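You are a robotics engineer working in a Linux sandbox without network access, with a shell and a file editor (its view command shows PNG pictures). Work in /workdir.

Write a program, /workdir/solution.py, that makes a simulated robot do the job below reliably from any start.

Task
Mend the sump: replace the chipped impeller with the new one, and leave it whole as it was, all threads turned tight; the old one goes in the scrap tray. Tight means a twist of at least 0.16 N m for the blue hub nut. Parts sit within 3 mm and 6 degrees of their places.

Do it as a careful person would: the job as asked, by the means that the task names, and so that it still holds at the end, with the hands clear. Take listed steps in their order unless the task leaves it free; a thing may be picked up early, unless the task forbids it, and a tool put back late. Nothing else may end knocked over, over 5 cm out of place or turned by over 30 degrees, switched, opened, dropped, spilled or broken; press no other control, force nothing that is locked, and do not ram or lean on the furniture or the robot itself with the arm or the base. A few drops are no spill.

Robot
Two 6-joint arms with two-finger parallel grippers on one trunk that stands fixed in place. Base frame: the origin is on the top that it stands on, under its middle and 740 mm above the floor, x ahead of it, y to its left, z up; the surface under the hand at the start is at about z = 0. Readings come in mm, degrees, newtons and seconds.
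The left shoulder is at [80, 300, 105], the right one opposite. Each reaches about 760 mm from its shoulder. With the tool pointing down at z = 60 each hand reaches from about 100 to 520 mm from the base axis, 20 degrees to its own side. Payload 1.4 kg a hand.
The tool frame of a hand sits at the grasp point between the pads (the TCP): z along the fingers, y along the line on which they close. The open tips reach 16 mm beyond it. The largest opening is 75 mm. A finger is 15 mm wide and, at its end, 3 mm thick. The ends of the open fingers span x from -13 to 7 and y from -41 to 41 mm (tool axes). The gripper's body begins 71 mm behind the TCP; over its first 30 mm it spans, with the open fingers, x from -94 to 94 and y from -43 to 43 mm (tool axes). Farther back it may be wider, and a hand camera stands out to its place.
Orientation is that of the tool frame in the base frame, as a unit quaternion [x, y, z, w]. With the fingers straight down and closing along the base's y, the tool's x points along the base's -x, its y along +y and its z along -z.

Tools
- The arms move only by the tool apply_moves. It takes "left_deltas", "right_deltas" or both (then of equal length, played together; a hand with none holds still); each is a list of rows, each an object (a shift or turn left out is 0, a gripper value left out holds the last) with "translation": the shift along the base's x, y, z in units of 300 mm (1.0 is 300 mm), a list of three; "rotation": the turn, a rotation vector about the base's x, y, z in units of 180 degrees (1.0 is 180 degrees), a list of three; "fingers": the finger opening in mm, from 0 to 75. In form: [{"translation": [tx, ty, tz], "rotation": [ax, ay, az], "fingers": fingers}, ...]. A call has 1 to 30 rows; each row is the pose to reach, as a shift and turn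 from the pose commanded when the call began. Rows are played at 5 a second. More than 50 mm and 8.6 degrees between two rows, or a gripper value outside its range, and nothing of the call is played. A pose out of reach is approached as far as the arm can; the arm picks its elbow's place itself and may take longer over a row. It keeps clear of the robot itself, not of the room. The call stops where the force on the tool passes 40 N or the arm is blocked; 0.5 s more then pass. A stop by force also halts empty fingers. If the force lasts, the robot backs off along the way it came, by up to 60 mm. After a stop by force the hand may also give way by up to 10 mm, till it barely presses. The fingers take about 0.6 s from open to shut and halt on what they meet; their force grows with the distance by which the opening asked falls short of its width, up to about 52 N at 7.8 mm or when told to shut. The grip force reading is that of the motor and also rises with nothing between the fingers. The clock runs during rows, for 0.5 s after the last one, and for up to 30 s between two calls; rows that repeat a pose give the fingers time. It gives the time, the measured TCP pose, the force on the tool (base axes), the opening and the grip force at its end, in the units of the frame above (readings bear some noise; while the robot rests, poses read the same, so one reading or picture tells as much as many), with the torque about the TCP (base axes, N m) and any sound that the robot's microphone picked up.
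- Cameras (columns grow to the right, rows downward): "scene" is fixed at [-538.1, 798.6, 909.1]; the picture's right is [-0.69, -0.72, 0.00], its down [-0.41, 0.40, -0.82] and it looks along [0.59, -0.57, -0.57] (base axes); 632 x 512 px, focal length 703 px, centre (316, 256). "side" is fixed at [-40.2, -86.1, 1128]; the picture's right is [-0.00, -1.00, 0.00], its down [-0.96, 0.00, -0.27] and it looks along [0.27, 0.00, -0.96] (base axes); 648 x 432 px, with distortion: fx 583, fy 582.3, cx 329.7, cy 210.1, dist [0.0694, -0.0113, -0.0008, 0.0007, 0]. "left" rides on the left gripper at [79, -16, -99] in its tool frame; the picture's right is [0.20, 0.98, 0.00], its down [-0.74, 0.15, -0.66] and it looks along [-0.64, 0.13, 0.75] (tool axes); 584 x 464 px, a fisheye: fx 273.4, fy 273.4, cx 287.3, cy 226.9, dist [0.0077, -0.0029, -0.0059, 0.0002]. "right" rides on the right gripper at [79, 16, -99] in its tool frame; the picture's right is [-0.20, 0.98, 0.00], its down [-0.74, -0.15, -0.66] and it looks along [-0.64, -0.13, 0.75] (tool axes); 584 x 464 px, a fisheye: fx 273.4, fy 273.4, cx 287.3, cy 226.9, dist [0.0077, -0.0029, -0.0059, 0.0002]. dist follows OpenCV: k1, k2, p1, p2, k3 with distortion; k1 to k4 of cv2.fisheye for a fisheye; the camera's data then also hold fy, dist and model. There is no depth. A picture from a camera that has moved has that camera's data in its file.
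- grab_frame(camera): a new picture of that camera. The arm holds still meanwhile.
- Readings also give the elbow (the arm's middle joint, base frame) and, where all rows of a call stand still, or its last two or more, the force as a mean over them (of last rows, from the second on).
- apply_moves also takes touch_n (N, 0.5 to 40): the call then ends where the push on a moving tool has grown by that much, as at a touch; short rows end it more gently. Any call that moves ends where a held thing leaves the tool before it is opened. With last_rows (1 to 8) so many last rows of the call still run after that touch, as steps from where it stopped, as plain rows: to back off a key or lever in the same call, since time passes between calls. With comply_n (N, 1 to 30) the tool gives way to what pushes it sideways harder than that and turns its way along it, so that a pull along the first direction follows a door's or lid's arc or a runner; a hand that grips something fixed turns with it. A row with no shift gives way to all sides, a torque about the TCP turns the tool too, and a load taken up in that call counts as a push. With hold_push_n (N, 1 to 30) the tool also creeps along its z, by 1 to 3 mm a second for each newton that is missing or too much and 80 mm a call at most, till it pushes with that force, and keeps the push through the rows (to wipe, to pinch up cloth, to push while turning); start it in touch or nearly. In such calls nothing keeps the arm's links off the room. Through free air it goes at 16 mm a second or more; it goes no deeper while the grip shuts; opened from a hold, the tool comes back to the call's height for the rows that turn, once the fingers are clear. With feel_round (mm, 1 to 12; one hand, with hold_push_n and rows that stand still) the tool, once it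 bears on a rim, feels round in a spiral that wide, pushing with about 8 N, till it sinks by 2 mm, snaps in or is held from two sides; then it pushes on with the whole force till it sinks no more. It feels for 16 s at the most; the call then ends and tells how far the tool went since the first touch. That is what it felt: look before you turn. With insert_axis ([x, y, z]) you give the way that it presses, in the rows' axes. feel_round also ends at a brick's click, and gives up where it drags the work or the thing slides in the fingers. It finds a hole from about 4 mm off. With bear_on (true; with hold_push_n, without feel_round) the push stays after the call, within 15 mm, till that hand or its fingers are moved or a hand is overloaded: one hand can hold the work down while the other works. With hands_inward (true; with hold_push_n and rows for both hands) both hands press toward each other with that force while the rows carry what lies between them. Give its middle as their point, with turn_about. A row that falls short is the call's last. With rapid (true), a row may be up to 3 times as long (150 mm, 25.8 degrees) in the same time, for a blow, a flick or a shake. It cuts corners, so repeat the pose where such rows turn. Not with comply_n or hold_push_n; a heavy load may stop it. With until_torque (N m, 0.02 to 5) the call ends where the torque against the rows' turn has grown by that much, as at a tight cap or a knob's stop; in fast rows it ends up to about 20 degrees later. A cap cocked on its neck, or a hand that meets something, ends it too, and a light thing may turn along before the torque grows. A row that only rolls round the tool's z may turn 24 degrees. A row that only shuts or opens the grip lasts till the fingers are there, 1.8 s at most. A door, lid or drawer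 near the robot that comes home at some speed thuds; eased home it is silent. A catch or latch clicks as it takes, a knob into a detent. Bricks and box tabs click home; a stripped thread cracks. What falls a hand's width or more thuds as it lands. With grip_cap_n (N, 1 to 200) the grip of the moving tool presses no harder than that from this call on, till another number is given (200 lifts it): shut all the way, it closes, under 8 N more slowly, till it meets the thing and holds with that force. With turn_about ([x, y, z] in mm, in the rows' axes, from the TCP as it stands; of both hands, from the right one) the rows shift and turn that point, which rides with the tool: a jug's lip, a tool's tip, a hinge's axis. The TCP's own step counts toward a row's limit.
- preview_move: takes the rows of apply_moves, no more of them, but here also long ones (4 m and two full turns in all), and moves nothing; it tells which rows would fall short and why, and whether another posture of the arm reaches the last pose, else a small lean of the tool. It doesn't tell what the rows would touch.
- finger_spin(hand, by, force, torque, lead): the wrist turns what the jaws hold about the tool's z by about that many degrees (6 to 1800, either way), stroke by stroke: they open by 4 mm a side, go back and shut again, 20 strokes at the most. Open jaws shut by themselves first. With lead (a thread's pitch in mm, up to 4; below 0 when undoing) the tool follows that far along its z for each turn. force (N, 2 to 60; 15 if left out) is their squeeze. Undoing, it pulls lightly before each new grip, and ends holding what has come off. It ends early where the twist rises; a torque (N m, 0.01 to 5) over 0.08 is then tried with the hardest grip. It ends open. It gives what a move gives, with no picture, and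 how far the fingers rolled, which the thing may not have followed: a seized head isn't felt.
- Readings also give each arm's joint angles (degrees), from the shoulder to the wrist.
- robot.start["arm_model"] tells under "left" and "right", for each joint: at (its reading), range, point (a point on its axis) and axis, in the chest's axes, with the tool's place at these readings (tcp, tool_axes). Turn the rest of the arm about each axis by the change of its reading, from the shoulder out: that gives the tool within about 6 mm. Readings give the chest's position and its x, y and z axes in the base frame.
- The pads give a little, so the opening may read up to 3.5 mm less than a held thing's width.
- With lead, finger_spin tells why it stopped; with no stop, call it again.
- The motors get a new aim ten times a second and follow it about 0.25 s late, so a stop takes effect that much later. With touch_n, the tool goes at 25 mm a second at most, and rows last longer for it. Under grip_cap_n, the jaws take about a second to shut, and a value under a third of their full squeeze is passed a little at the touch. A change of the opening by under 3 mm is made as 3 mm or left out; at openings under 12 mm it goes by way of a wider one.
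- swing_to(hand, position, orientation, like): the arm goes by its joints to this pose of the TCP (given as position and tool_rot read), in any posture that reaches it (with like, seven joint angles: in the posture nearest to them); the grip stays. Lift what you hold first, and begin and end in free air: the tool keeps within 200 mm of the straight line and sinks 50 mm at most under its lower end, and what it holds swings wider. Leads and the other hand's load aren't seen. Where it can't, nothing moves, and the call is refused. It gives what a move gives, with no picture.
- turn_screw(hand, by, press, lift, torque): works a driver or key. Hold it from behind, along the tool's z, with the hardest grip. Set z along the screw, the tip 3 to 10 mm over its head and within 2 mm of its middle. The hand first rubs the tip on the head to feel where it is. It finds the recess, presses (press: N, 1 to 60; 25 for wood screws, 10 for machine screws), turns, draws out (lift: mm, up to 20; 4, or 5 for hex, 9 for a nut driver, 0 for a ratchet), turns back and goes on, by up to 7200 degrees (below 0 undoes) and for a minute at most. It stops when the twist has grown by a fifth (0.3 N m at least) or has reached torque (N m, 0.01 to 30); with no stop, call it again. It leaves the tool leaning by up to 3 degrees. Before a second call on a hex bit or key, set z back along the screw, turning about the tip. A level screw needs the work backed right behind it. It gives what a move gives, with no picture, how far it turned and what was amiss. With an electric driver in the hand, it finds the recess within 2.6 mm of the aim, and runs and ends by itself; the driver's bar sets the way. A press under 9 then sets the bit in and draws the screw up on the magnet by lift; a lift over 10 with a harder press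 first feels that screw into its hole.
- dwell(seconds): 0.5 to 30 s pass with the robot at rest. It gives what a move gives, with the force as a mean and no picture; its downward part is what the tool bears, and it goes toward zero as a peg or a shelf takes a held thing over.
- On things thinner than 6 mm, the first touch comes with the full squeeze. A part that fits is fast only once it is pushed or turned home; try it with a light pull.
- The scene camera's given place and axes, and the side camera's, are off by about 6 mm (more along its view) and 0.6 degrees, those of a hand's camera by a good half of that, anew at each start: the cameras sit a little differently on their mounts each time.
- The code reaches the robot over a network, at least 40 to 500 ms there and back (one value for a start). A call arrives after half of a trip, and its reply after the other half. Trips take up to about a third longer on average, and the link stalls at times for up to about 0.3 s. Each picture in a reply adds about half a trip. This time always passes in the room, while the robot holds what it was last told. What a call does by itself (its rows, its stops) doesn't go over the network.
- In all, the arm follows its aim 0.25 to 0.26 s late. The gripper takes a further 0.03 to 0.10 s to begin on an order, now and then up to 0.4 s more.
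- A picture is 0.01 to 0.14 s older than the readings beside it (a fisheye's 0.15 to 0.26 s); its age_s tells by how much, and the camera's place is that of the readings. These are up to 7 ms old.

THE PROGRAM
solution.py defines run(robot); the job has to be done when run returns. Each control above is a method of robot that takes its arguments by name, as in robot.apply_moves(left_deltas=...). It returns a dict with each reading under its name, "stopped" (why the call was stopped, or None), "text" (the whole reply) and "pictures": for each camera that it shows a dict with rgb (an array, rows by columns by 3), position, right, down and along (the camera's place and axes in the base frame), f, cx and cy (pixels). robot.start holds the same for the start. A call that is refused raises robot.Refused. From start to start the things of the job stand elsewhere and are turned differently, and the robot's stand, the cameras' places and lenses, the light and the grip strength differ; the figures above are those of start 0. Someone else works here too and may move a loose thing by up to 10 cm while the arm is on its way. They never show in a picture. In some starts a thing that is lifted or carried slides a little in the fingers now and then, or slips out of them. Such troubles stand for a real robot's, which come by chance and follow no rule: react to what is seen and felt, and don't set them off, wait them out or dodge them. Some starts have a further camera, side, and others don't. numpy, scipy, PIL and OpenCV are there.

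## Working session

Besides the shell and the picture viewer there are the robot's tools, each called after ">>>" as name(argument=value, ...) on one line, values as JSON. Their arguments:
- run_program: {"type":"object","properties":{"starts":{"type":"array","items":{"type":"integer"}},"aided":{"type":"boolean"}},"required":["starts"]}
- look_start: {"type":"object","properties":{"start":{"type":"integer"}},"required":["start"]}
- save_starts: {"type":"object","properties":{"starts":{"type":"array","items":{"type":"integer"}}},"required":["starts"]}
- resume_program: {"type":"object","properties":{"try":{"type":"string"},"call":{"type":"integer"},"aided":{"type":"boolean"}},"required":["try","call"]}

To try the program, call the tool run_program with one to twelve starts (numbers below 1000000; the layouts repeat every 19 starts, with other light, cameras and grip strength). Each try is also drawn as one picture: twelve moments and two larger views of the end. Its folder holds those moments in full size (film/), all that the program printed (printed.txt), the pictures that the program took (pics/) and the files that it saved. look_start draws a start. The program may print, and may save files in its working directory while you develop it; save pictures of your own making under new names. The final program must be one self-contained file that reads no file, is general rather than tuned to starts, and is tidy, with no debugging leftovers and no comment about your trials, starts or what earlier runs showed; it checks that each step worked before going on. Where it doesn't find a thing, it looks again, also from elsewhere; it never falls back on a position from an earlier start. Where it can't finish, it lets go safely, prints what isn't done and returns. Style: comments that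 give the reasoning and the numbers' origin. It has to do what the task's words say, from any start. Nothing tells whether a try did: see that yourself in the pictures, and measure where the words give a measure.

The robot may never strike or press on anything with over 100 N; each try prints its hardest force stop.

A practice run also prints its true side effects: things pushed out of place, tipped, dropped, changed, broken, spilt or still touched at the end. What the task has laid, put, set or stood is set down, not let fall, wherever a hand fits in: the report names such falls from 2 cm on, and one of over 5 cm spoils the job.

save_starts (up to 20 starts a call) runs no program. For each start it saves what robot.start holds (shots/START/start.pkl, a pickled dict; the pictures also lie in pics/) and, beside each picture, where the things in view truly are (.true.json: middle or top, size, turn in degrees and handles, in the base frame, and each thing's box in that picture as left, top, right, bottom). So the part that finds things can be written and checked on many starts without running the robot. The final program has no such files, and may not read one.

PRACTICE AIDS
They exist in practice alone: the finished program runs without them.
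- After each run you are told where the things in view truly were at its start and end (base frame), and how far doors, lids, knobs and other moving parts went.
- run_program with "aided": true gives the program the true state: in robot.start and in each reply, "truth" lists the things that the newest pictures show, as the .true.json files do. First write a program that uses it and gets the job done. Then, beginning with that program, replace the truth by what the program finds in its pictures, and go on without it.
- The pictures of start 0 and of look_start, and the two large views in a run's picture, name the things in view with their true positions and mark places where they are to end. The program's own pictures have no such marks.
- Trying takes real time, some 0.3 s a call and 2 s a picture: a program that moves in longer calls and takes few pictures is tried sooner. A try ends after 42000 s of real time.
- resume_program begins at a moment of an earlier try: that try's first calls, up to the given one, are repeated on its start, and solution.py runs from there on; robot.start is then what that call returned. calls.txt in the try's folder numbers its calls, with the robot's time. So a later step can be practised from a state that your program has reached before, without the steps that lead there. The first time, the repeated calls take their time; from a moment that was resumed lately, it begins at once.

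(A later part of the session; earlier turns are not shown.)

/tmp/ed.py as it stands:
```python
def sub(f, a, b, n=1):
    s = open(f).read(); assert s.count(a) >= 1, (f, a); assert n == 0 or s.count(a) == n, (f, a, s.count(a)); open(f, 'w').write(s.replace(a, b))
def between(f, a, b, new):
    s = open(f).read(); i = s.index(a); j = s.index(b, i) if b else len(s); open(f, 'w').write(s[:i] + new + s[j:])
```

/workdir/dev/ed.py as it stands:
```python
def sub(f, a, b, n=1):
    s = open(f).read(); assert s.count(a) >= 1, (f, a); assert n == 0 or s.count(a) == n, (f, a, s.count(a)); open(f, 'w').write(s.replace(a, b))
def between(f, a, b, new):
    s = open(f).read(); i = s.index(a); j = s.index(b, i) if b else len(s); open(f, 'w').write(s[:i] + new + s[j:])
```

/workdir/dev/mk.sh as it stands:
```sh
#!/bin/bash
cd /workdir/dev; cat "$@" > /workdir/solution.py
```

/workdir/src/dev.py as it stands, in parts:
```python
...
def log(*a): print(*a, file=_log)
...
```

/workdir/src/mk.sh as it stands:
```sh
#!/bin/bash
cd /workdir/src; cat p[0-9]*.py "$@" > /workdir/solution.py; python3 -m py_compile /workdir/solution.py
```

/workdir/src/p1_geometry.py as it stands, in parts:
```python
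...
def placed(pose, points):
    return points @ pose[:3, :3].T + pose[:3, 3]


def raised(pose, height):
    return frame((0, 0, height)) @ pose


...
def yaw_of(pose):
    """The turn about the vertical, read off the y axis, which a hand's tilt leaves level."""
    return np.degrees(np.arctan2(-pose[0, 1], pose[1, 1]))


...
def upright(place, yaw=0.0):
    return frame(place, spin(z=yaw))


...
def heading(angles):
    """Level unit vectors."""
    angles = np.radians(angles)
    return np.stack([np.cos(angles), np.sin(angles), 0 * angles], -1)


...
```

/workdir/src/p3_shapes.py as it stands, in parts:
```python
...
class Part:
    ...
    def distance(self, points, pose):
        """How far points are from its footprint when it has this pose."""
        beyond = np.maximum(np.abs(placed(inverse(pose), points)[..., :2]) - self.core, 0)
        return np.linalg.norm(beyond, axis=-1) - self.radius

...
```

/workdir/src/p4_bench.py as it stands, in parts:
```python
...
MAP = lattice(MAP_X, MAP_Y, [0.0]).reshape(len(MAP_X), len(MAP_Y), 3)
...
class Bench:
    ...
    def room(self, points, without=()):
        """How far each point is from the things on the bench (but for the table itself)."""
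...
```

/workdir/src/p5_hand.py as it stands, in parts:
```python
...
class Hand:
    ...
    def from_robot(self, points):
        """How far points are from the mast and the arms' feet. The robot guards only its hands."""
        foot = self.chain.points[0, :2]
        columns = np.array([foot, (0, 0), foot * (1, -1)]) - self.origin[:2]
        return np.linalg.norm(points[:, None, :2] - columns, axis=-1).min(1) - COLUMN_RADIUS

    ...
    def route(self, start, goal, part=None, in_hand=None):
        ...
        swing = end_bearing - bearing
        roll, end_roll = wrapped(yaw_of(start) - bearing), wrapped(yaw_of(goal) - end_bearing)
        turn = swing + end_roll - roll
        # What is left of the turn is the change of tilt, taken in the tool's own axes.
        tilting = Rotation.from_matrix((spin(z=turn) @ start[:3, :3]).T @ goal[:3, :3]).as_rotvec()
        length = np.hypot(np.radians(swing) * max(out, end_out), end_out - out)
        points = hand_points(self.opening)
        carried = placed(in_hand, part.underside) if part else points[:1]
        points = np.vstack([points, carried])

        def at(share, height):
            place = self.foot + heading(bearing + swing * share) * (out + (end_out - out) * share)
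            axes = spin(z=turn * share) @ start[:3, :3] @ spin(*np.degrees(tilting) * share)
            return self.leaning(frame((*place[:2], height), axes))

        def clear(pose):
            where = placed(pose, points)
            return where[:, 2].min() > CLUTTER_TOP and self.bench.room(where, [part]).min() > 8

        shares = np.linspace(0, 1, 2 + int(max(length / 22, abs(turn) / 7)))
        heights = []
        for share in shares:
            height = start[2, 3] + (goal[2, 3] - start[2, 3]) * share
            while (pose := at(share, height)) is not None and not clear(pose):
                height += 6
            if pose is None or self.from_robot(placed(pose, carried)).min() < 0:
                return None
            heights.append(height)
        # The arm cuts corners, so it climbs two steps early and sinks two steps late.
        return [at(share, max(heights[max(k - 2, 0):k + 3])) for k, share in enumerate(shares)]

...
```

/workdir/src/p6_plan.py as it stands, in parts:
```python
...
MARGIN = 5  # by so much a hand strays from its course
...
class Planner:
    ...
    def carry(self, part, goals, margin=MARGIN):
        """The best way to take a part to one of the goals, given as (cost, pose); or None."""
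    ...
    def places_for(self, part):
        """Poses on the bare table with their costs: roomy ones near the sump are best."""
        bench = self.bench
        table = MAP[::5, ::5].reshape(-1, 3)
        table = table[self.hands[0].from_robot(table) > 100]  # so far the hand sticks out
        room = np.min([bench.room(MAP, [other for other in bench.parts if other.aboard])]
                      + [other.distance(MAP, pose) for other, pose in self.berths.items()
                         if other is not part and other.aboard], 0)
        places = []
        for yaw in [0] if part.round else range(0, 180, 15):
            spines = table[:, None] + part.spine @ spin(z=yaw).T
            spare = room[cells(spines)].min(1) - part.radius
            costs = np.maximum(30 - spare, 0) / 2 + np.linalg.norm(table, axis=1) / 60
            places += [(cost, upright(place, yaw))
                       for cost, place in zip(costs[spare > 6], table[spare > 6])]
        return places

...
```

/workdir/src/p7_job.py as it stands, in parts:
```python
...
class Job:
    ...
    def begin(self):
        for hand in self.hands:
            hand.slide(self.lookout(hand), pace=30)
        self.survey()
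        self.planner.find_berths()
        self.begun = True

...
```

View /workdir/runs/034_start308/film.png

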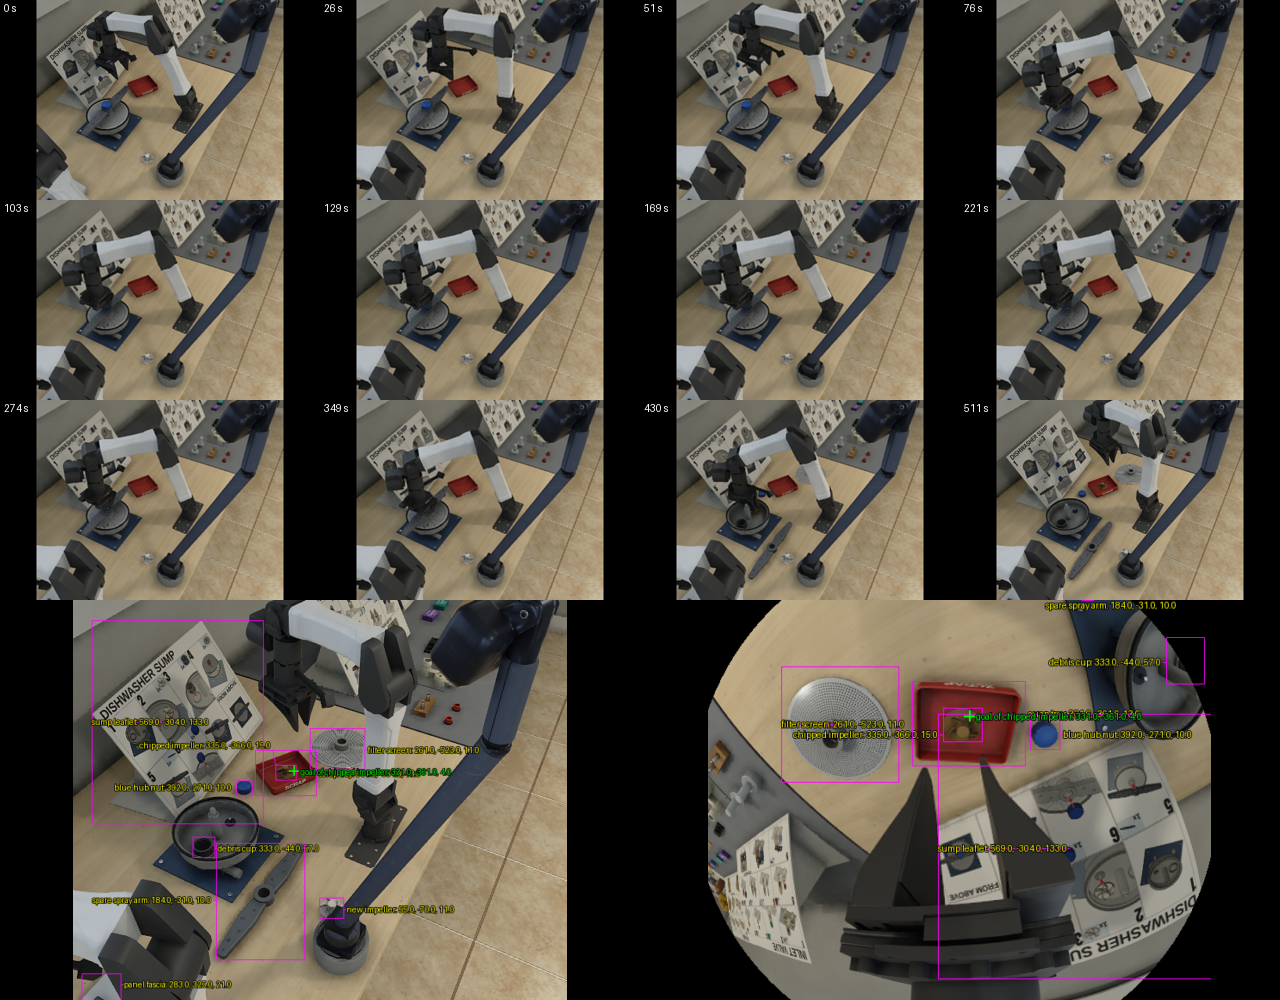

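```bash
cd /workdir/src; cat > /tmp/e.py <<'EOF'
exec(open('/workdir/dev/ed.py').read())
sub('p5_hand.py','''        points = np.vstack([points, carried])

''','''        points = np.vstack([points, carried])
        # What has been pushed close to the robot may still be taken away from there.
        nearest = min(self.from_robot(placed(start, carried)).min() - 8, 0)

''')
sub('p5_hand.py','self.from_robot(placed(pose, carried)).min() < 0:','self.from_robot(placed(pose, carried)).min() < nearest:')
EOF
python3 /tmp/e.py
cat > d_cover.py <<'EOF'


def _run(robot):
    job = Job(robot); job.begin(); b, pl = job.bench, job.planner
    for p, pose in pl.berths.items(): p.state, p.pose = 'loose', pose
    pl.berths = {}
    rng = np.random.default_rng(int(abs(job.hands[0].origin.sum()) * 100))
    bad = []; n = 0
    for part, count in (b.tray, 6), (b.new, 16), (b.screen, 8), (b.arm, 8), (b.nut, 8):
        home = part.pose; mover = b.old if part is b.tray else part
        for k in range(count):
            for _ in range(500):
                part.pose = upright(home[:3, 3] + heading(rng.uniform(0, 360)) * rng.uniform(50, 100), yaw_of(home) + rng.uniform(-10, 10))
                pts = MAP[part.distance(MAP, part.pose) < 0]
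                if b.room(pts, [part]).min() > 3: break
            else: continue
            goal = raised(part.pose, 4) if part is b.tray else part.seat
            _previews[0] = 0; t = time.time(); n += 1
            how = None
            for margin in MARGIN, 0:
                if pl.carry(mover, [(0, goal)], margin): how = f'direct{margin}'; break
                if pl.carry(mover, pl.places_for(mover), margin): how = f'via{margin}'; break
            log('COVER', part.name, (part.pose[:2, 3] + job.hands[1].origin[:2]).round(), f'yaw {yaw_of(part.pose):.0f} room {b.room(pts, [part]).min():.0f}', how, f'{time.time() - t:.0f}s', _previews[0])
            if how != 'direct5': bad.append(f'{part.name[:6]}:{how}')
        part.pose = home
        if part is b.tray: b.old.state = 'scrapped'
        else: part.state, part.pose = 'seated', part.seat
    print(n, bad)
EOF
./mk.sh dev.py d_cover.py
```

```text
(no output)
```

>>> run_program(starts=[4,5,10,12,13,16])

```text
start 4: the program ran to its end; ended at 237 s after 349 calls; force stops 0; side effects: none; picture: runs/035_start4/film.png
truly, at the start (base frame, mm): new impeller middle [109.0, -22.0, 11.0], turned -22.0 degrees; filter screen middle [333.0, -90.0, 83.0], turned -90.0 degrees; spare spray arm middle [333.0, -90.0, 104.0], turned -90.0 degrees; blue hub nut middle [333.0, -90.0, 125.0], turned -90.0 degrees; scrap tray top [331.0, -361.0, 4.0], turned 59.0 degrees; white key cap middle [398.0, 300.0, 14.0], turned -95.0 degrees; purple key cap middle [398.0, 360.0, 14.0], turned -85.0 degrees; scrap tray middle [331.0, -361.0, 13.0], turned -121.0 degrees; panel fascia middle [283.0, 325.0, 21.0], turned -92.0 degrees; thumb nut middle [468.0, 390.0, 8.0], turned -90.0 degrees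; red key cap middle [398.0, 420.0, 14.0], turned -100.0 degrees; sump leaflet middle [569.0, -304.0, 133.0], turned -83.0 degrees; thumb nut middle [468.0, 460.0, 8.0], turned -90.0 degrees; green key cap middle [398.0, 480.0, 14.0], turned -80.0 degrees; panel leaflet middle [622.0, 650.0, 133.0], turned -90.0 degrees
truly, at the end (base frame, mm): new impeller middle [109.0, -22.0, 11.0], turned -22.0 degrees; filter screen middle [333.0, -90.0, 83.0], turned -90.0 degrees; spare spray arm middle [333.0, -90.0, 104.0], turned -90.0 degrees; blue hub nut middle [333.0, -90.0, 125.0], turned -90.0 degrees; scrap tray top [331.0, -361.0, 4.0], turned 59.0 degrees; panel fascia middle [283.0, 325.0, 21.0], turned -92.0 degrees; scrap tray middle [331.0, -361.0, 13.0], turned -121.0 degrees; purple key cap middle [398.0, 360.0, 14.0], turned -85.0 degrees; white key cap middle [398.0, 300.0, 14.0], turned -95.0 degrees; red key cap middle [398.0, 420.0, 14.0], turned -100.0 degrees; green key cap middle [398.0, 480.0, 14.0], turned -80.0 degrees; thumb nut middle [468.0, 390.0, 8.0], turned -90.0 degrees; thumb nut middle [468.0, 460.0, 8.0], turned -90.0 degrees; sump leaflet middle [569.0, -304.0, 133.0], turned -83.0 degrees; grey bonnet middle [223.0, -750.0, 30.0], turned -90.0 degrees
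46 ['new im:via5', 'spray :None', 'hub nu:None', 'hub nu:None']

start 5: the program ran to its end; ended at 346 s after 781 calls; force stops 0; side effects: none; picture: runs/035_start5/film.png
truly, at the start (base frame, mm): new impeller middle [64.0, 130.0, 11.0], turned 98.0 degrees; filter screen middle [233.0, 10.0, 83.0], turned -90.0 degrees; spare spray arm middle [233.0, 10.0, 104.0], turned -90.0 degrees; blue hub nut middle [233.0, 10.0, 125.0], turned -90.0 degrees; scrap tray top [238.0, -254.0, 4.0], turned 110.0 degrees; scrap tray middle [238.0, -254.0, 13.0], turned -70.0 degrees; white key cap middle [298.0, 400.0, 14.0], turned -95.0 degrees; sump leaflet middle [471.0, -210.0, 133.0], turned -88.0 degrees; purple key cap middle [298.0, 460.0, 14.0], turned -85.0 degrees; thumb nut middle [368.0, 490.0, 8.0], turned -90.0 degrees; panel fascia middle [183.0, 425.0, 21.0], turned -92.0 degrees; red key cap middle [298.0, 520.0, 14.0], turned -100.0 degrees; thumb nut middle [368.0, 560.0, 8.0], turned -90.0 degrees; green key cap middle [298.0, 580.0, 14.0], turned -80.0 degrees
truly, at the end (base frame, mm): new impeller middle [64.0, 130.0, 11.0], turned 98.0 degrees; filter screen middle [233.0, 10.0, 83.0], turned -90.0 degrees; spare spray arm middle [233.0, 10.0, 104.0], turned -90.0 degrees; blue hub nut middle [233.0, 10.0, 125.0], turned -90.0 degrees; scrap tray top [238.0, -254.0, 4.0], turned 110.0 degrees; white key cap middle [298.0, 400.0, 14.0], turned -95.0 degrees; panel fascia middle [183.0, 425.0, 21.0], turned -92.0 degrees; purple key cap middle [298.0, 460.0, 14.0], turned -85.0 degrees; scrap tray middle [238.0, -254.0, 13.0], turned -70.0 degrees; red key cap middle [298.0, 520.0, 14.0], turned -100.0 degrees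; thumb nut middle [368.0, 490.0, 8.0], turned -90.0 degrees; sump leaflet middle [471.0, -210.0, 133.0], turned -88.0 degrees; green key cap middle [298.0, 580.0, 14.0], turned -80.0 degrees; thumb nut middle [368.0, 560.0, 8.0], turned -90.0 degrees; grey bonnet middle [123.0, -650.0, 30.0], turned -90.0 degrees; steel plunger middle [33.0, -668.0, 25.0], turned -90.0 degrees
46 ['hub nu:None', 'hub nu:None', 'hub nu:None']

start 10: the program ran to its end; ended at 132 s after 177 calls; force stops 0; side effects: none; picture: runs/035_start10/film.png
truly, at the start (base frame, mm): new impeller middle [159.0, 127.0, 11.0], turned 118.0 degrees; filter screen middle [233.0, -90.0, 83.0], turned -90.0 degrees; spare spray arm middle [233.0, -90.0, 104.0], turned -90.0 degrees; blue hub nut middle [233.0, -90.0, 125.0], turned -90.0 degrees; scrap tray top [238.0, -326.0, 4.0], turned 57.0 degrees; white key cap middle [298.0, 300.0, 14.0], turned -95.0 degrees; scrap tray middle [238.0, -326.0, 13.0], turned -123.0 degrees; thumb nut middle [368.0, 390.0, 8.0], turned -90.0 degrees; purple key cap middle [298.0, 360.0, 14.0], turned -85.0 degrees; sump leaflet middle [467.0, -324.0, 133.0], turned -85.0 degrees; red key cap middle [298.0, 420.0, 14.0], turned -100.0 degrees; thumb nut middle [368.0, 460.0, 8.0], turned -90.0 degrees; green key cap middle [298.0, 480.0, 14.0], turned -80.0 degrees; panel fascia middle [183.0, 325.0, 21.0], turned -92.0 degrees; panel leaflet middle [522.0, 650.0, 133.0], turned -90.0 degrees
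truly, at the end (base frame, mm): new impeller middle [159.0, 127.0, 11.0], turned 118.0 degrees; filter screen middle [233.0, -90.0, 83.0], turned -90.0 degrees; spare spray arm middle [233.0, -90.0, 104.0], turned -90.0 degrees; blue hub nut middle [233.0, -90.0, 125.0], turned -90.0 degrees; scrap tray top [238.0, -326.0, 4.0], turned 57.0 degrees; purple key cap middle [298.0, 360.0, 14.0], turned -85.0 degrees; white key cap middle [298.0, 300.0, 14.0], turned -95.0 degrees; red key cap middle [298.0, 420.0, 14.0], turned -100.0 degrees; scrap tray middle [238.0, -326.0, 13.0], turned -123.0 degrees; thumb nut middle [368.0, 390.0, 8.0], turned -90.0 degrees; panel fascia middle [183.0, 325.0, 21.0], turned -92.0 degrees; green key cap middle [298.0, 480.0, 14.0], turned -80.0 degrees; sump leaflet middle [467.0, -324.0, 133.0], turned -85.0 degrees; thumb nut middle [368.0, 460.0, 8.0], turned -90.0 degrees; panel leaflet middle [522.0, 650.0, 133.0], turned -90.0 degrees
46 ['scrap :via5', 'scrap :via5']

start 12: the program ran to its end; ended at 679 s after 1322 calls; force stops 0; side effects: none; picture: runs/035_start12/film.png
truly, at the start (base frame, mm): new impeller middle [28.0, 124.0, 11.0], turned -43.0 degrees; filter screen middle [233.0, 60.0, 83.0], turned -90.0 degrees; spare spray arm middle [233.0, 60.0, 104.0], turned -90.0 degrees; blue hub nut middle [233.0, 60.0, 125.0], turned -90.0 degrees; scrap tray top [292.0, -211.0, 4.0], turned 71.0 degrees; sump leaflet middle [516.0, -243.0, 133.0], turned -90.0 degrees; scrap tray middle [292.0, -211.0, 13.0], turned -109.0 degrees; white key cap middle [298.0, 450.0, 14.0], turned -95.0 degrees; purple key cap middle [298.0, 510.0, 14.0], turned -85.0 degrees; thumb nut middle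 [368.0, 540.0, 8.0], turned -90.0 degrees; panel fascia middle [183.0, 475.0, 21.0], turned -92.0 degrees; red key cap middle [298.0, 570.0, 14.0], turned -100.0 degrees; thumb nut middle [368.0, 610.0, 8.0], turned -90.0 degrees; green key cap middle [298.0, 630.0, 14.0], turned -80.0 degrees; grey bonnet middle [123.0, -600.0, 30.0], turned -90.0 degrees
truly, at the end (base frame, mm): new impeller middle [28.0, 124.0, 11.0], turned -43.0 degrees; filter screen middle [233.0, 60.0, 83.0], turned -90.0 degrees; spare spray arm middle [233.0, 60.0, 104.0], turned -90.0 degrees; blue hub nut middle [233.0, 60.0, 125.0], turned -90.0 degrees; scrap tray top [292.0, -211.0, 4.0], turned 71.0 degrees; white key cap middle [298.0, 450.0, 14.0], turned -95.0 degrees; panel fascia middle [183.0, 475.0, 21.0], turned -92.0 degrees; scrap tray middle [292.0, -211.0, 13.0], turned -109.0 degrees; purple key cap middle [298.0, 510.0, 14.0], turned -85.0 degrees; thumb nut middle [368.0, 540.0, 8.0], turned -90.0 degrees; red key cap middle [298.0, 570.0, 14.0], turned -100.0 degrees; sump leaflet middle [516.0, -243.0, 133.0], turned -90.0 degrees; green key cap middle [298.0, 630.0, 14.0], turned -80.0 degrees; thumb nut middle [368.0, 610.0, 8.0], turned -90.0 degrees; grey bonnet middle [123.0, -600.0, 30.0], turned -90.0 degrees; steel plunger middle [33.0, -618.0, 25.0], turned -90.0 degrees
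46 ['new im:None']

start 13: the program ran to its end; ended at 883 s after 1869 calls; force stops 0; side effects: none; picture: runs/035_start13/film.png
truly, at the start (base frame, mm): new impeller middle [21.0, 173.0, 11.0], turned 14.0 degrees; filter screen middle [333.0, 110.0, 83.0], turned -90.0 degrees; spare spray arm middle [333.0, 110.0, 104.0], turned -90.0 degrees; blue hub nut middle [333.0, 110.0, 125.0], turned -90.0 degrees; scrap tray top [360.0, -156.0, 4.0], turned 61.0 degrees; scrap tray middle [360.0, -156.0, 13.0], turned -119.0 degrees; sump leaflet middle [563.0, -146.0, 133.0], turned -94.0 degrees; white key cap middle [398.0, 500.0, 14.0], turned -95.0 degrees; panel fascia middle [283.0, 525.0, 21.0], turned -92.0 degrees; purple key cap middle [398.0, 560.0, 14.0], turned -85.0 degrees; thumb nut middle [468.0, 590.0, 8.0], turned -90.0 degrees; grey bonnet middle [223.0, -550.0, 30.0], turned -90.0 degrees; red key cap middle [398.0, 620.0, 14.0], turned -100.0 degrees; thumb nut middle [468.0, 660.0, 8.0], turned -90.0 degrees; steel plunger middle [133.0, -568.0, 25.0], turned -90.0 degrees; grey bonnet middle [223.0, -635.0, 30.0], turned -90.0 degrees
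truly, at the end (base frame, mm): new impeller middle [21.0, 173.0, 11.0], turned 14.0 degrees; filter screen middle [333.0, 110.0, 83.0], turned -90.0 degrees; spare spray arm middle [333.0, 110.0, 104.0], turned -90.0 degrees; blue hub nut middle [333.0, 110.0, 125.0], turned -90.0 degrees; scrap tray top [360.0, -156.0, 4.0], turned 61.0 degrees; panel fascia middle [283.0, 525.0, 21.0], turned -92.0 degrees; grey bonnet middle [223.0, -550.0, 30.0], turned -90.0 degrees; white key cap middle [398.0, 500.0, 14.0], turned -95.0 degrees; scrap tray middle [360.0, -156.0, 13.0], turned -119.0 degrees; steel plunger middle [133.0, -568.0, 25.0], turned -90.0 degrees; plunger block middle [133.0, -590.0, 8.0], turned -90.0 degrees; grey bonnet middle [223.0, -635.0, 30.0], turned -90.0 degrees; steel plunger middle [133.0, -612.0, 25.0], turned -90.0 degrees; red diaphragm middle [53.0, -560.0, 8.0], turned -90.0 degrees; red key cap middle [398.0, 620.0, 14.0], turned -100.0 degrees; thumb nut middle [468.0, 590.0, 8.0], turned -90.0 degrees
46 ['new im:None', 'new im:None', 'new im:None', 'new im:None', 'new im:via5', 'new im:None']

start 16: the program ran to its end; ended at 98 s after 237 calls; force stops 0; side effects: none; picture: runs/035_start16/film.png
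truly, at the start (base frame, mm): new impeller middle [96.0, 71.0, 11.0], turned 0.0 degrees; filter screen middle [333.0, 110.0, 83.0], turned -90.0 degrees; spare spray arm middle [333.0, 110.0, 104.0], turned -90.0 degrees; blue hub nut middle [333.0, 110.0, 125.0], turned -90.0 degrees; scrap tray top [361.0, -158.0, 4.0], turned 118.0 degrees; scrap tray middle [361.0, -158.0, 13.0], turned -62.0 degrees; white key cap middle [398.0, 500.0, 14.0], turned -95.0 degrees; panel fascia middle [283.0, 525.0, 21.0], turned -92.0 degrees; purple key cap middle [398.0, 560.0, 14.0], turned -85.0 degrees; sump leaflet middle [609.0, -98.0, 133.0], turned -87.0 degrees; thumb nut middle [468.0, 590.0, 8.0], turned -90.0 degrees; grey bonnet middle [223.0, -550.0, 30.0], turned -90.0 degrees; red key cap middle [398.0, 620.0, 14.0], turned -100.0 degrees; thumb nut middle [468.0, 660.0, 8.0], turned -90.0 degrees; steel plunger middle [133.0, -568.0, 25.0], turned -90.0 degrees; grey bonnet middle [223.0, -635.0, 30.0], turned -90.0 degrees
truly, at the end (base frame, mm): new impeller middle [96.0, 71.0, 11.0], turned 0.0 degrees; filter screen middle [333.0, 110.0, 83.0], turned -90.0 degrees; spare spray arm middle [333.0, 110.0, 104.0], turned -90.0 degrees; blue hub nut middle [333.0, 110.0, 125.0], turned -90.0 degrees; scrap tray top [361.0, -158.0, 4.0], turned 118.0 degrees; panel fascia middle [283.0, 525.0, 21.0], turned -92.0 degrees; white key cap middle [398.0, 500.0, 14.0], turned -95.0 degrees; grey bonnet middle [223.0, -550.0, 30.0], turned -90.0 degrees; scrap tray middle [361.0, -158.0, 13.0], turned -62.0 degrees; purple key cap middle [398.0, 560.0, 14.0], turned -85.0 degrees; steel plunger middle [133.0, -568.0, 25.0], turned -90.0 degrees; plunger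 block middle [133.0, -590.0, 8.0], turned -90.0 degrees; grey bonnet middle [223.0, -635.0, 30.0], turned -90.0 degrees; steel plunger middle [133.0, -612.0, 25.0], turned -90.0 degrees; red key cap middle [398.0, 620.0, 14.0], turned -100.0 degrees; red diaphragm middle [53.0, -560.0, 8.0], turned -90.0 degrees
46 []
```

```bash
cd /workdir; cd src; ./mk.sh; cd ..; grep -H COVER runs/035_*/log.txt | grep -v direct5 | sed 's/runs.035_//; s/.log.txt:COVER//; s/  */ /g'; grep -H "PLAN hub nut" runs/035_*/log.txt | awk -F: '!s[$1]++' | sed 's/  */ /g' | cut -c6-120; grep -h "COVER new" runs/035_start13/log.txt | grep direct | sed 's/  */ /g' | cut -c19-60 | tr '\n' ';'
```

```text
start10 scrap tray [ 171. -299.] yaw 59 room 10 via5 4s 2
start10 scrap tray [ 172. -282.] yaw 52 room 9 via5 5s 2
start12 new impeller [-49. 72.] yaw 6 room 15 None 525s 992
start13 new impeller [ -6. 236.] yaw 1 room 13 None 303s 384
start13 new impeller [ -8. 224.] yaw 3 room 9 None 220s 340
start13 new impeller [ 8. 271.] yaw 1 room 6 None 180s 268
start13 new impeller [ 3. 227.] yaw -3 room 12 None 250s 450
start13 new impeller [ 3. 95.] yaw 0 room 15 via5 167s 429
start13 new impeller [ -7. 233.] yaw 7 room 12 None 270s 372
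start4 new impeller [ 25. -71.] yaw -3 room 13 via5 91s 224
start4 spray arm [ 81. -34.] yaw -95 room 21 None 57s 78
start4 hub nut [ 366. -216.] yaw -35 room 6 None 1s 0
start4 hub nut [ 319. -263.] yaw -33 room 6 None 1s 0
start5 hub nut [ 234. -152.] yaw -62 room 5 None 0s 0
start5 hub nut [ 191. -147.] yaw -55 room 3 None 0s 0
start5 hub nut [ 328. -116.] yaw -62 room 5 None 1s 0
035_start10/log.txt: PLAN hub nut right from [ 0. 0. 115.] to [ 75. -315. 0.] yaws 105 -60 tilt 0 cpu 2.0
035_start12/log.txt: PLAN hub nut left from [ 0. 0. 115.] to [150. 75. 0.] yaws -0 -30 tilt 3 cpu 2.2
035_start13/log.txt: PLAN hub nut left from [ 0. 0. 115.] to [-150. -75. 0.] yaws 30 -60 tilt 6 cpu 2.0
035_start16/log.txt: PLAN hub nut left from [ 0. 0. 115.] to [-150. -75. 0.] yaws 30 -60 tilt 3 cpu 1.8
035_start4/log.txt: PLAN hub nut right from [ 0. 0. 115.] to [ 60. -180. 0.] yaws 90 60 tilt 3 cpu 2.7
035_start5/log.txt: PLAN hub nut right from [ 0. 0. 115.] to [ 75. -165. 0.] yaws 120 60 tilt 3 cpu 1.1
 [ 90. 110.] yaw -2 room 66 direct5 1s 2; [124. 160.] yaw -2 room 23 direct5 1s 4; [ 24. 115.] yaw -4 room 30 direct5 3s 12; [124. 182.] yaw -4 room 8 direct5 1s 5; [ 86. 104.] yaw -9 room 59 direct5 1s 2; [ 17. 103.] yaw -6 room 25 direct5 4s 16; [104. 148.] yaw -2 room 30 direct5 1s 3; [ 87. 164.] yaw 7 room 12 direct5 2s 5; [ 21. 112.] yaw -4 room 27 direct5 5s 13; [ 73. 145.] yaw 2 room 33 direct5 1s 3;
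```

```bash
cd /workdir; grep -h COVER runs/035_*/log.txt | grep -o "direct5\|direct0\|via5\|via0\|None" | sort | uniq -c; cd src; cat > /tmp/e.py <<'EOF'
exec(open('/workdir/dev/ed.py').read())
sub('p6_plan.py','''        places = []
        for yaw in''','''        out = np.linalg.norm(table, axis=1)
        # The nut waits till the spray arm is back on, and a push of 10 cm is not to take it under.
        unhandy = out / 60 + (part is bench.nut) * np.maximum(bench.arm.reach + 120 - out, 0) / 15
        places = []
        for yaw in''')
sub('p6_plan.py','''np.maximum(30 - spare, 0) / 2 + np.linalg.norm(table, axis=1) / 60''','''np.maximum(30 - spare, 0) / 2 + unhandy''')
EOF
python3 /tmp/e.py; awk 'length>100{print FILENAME": "FNR": "$0}' p[0-9]*.py; ./mk.sh; tar czf ../dev/bak/src_036.tgz .; cd ..; md5sum solution.py
```

```text
     12 None
    260 direct5
      4 via5
dfdeea395c78bb8dc040512c5df8bbcc  solution.py
```

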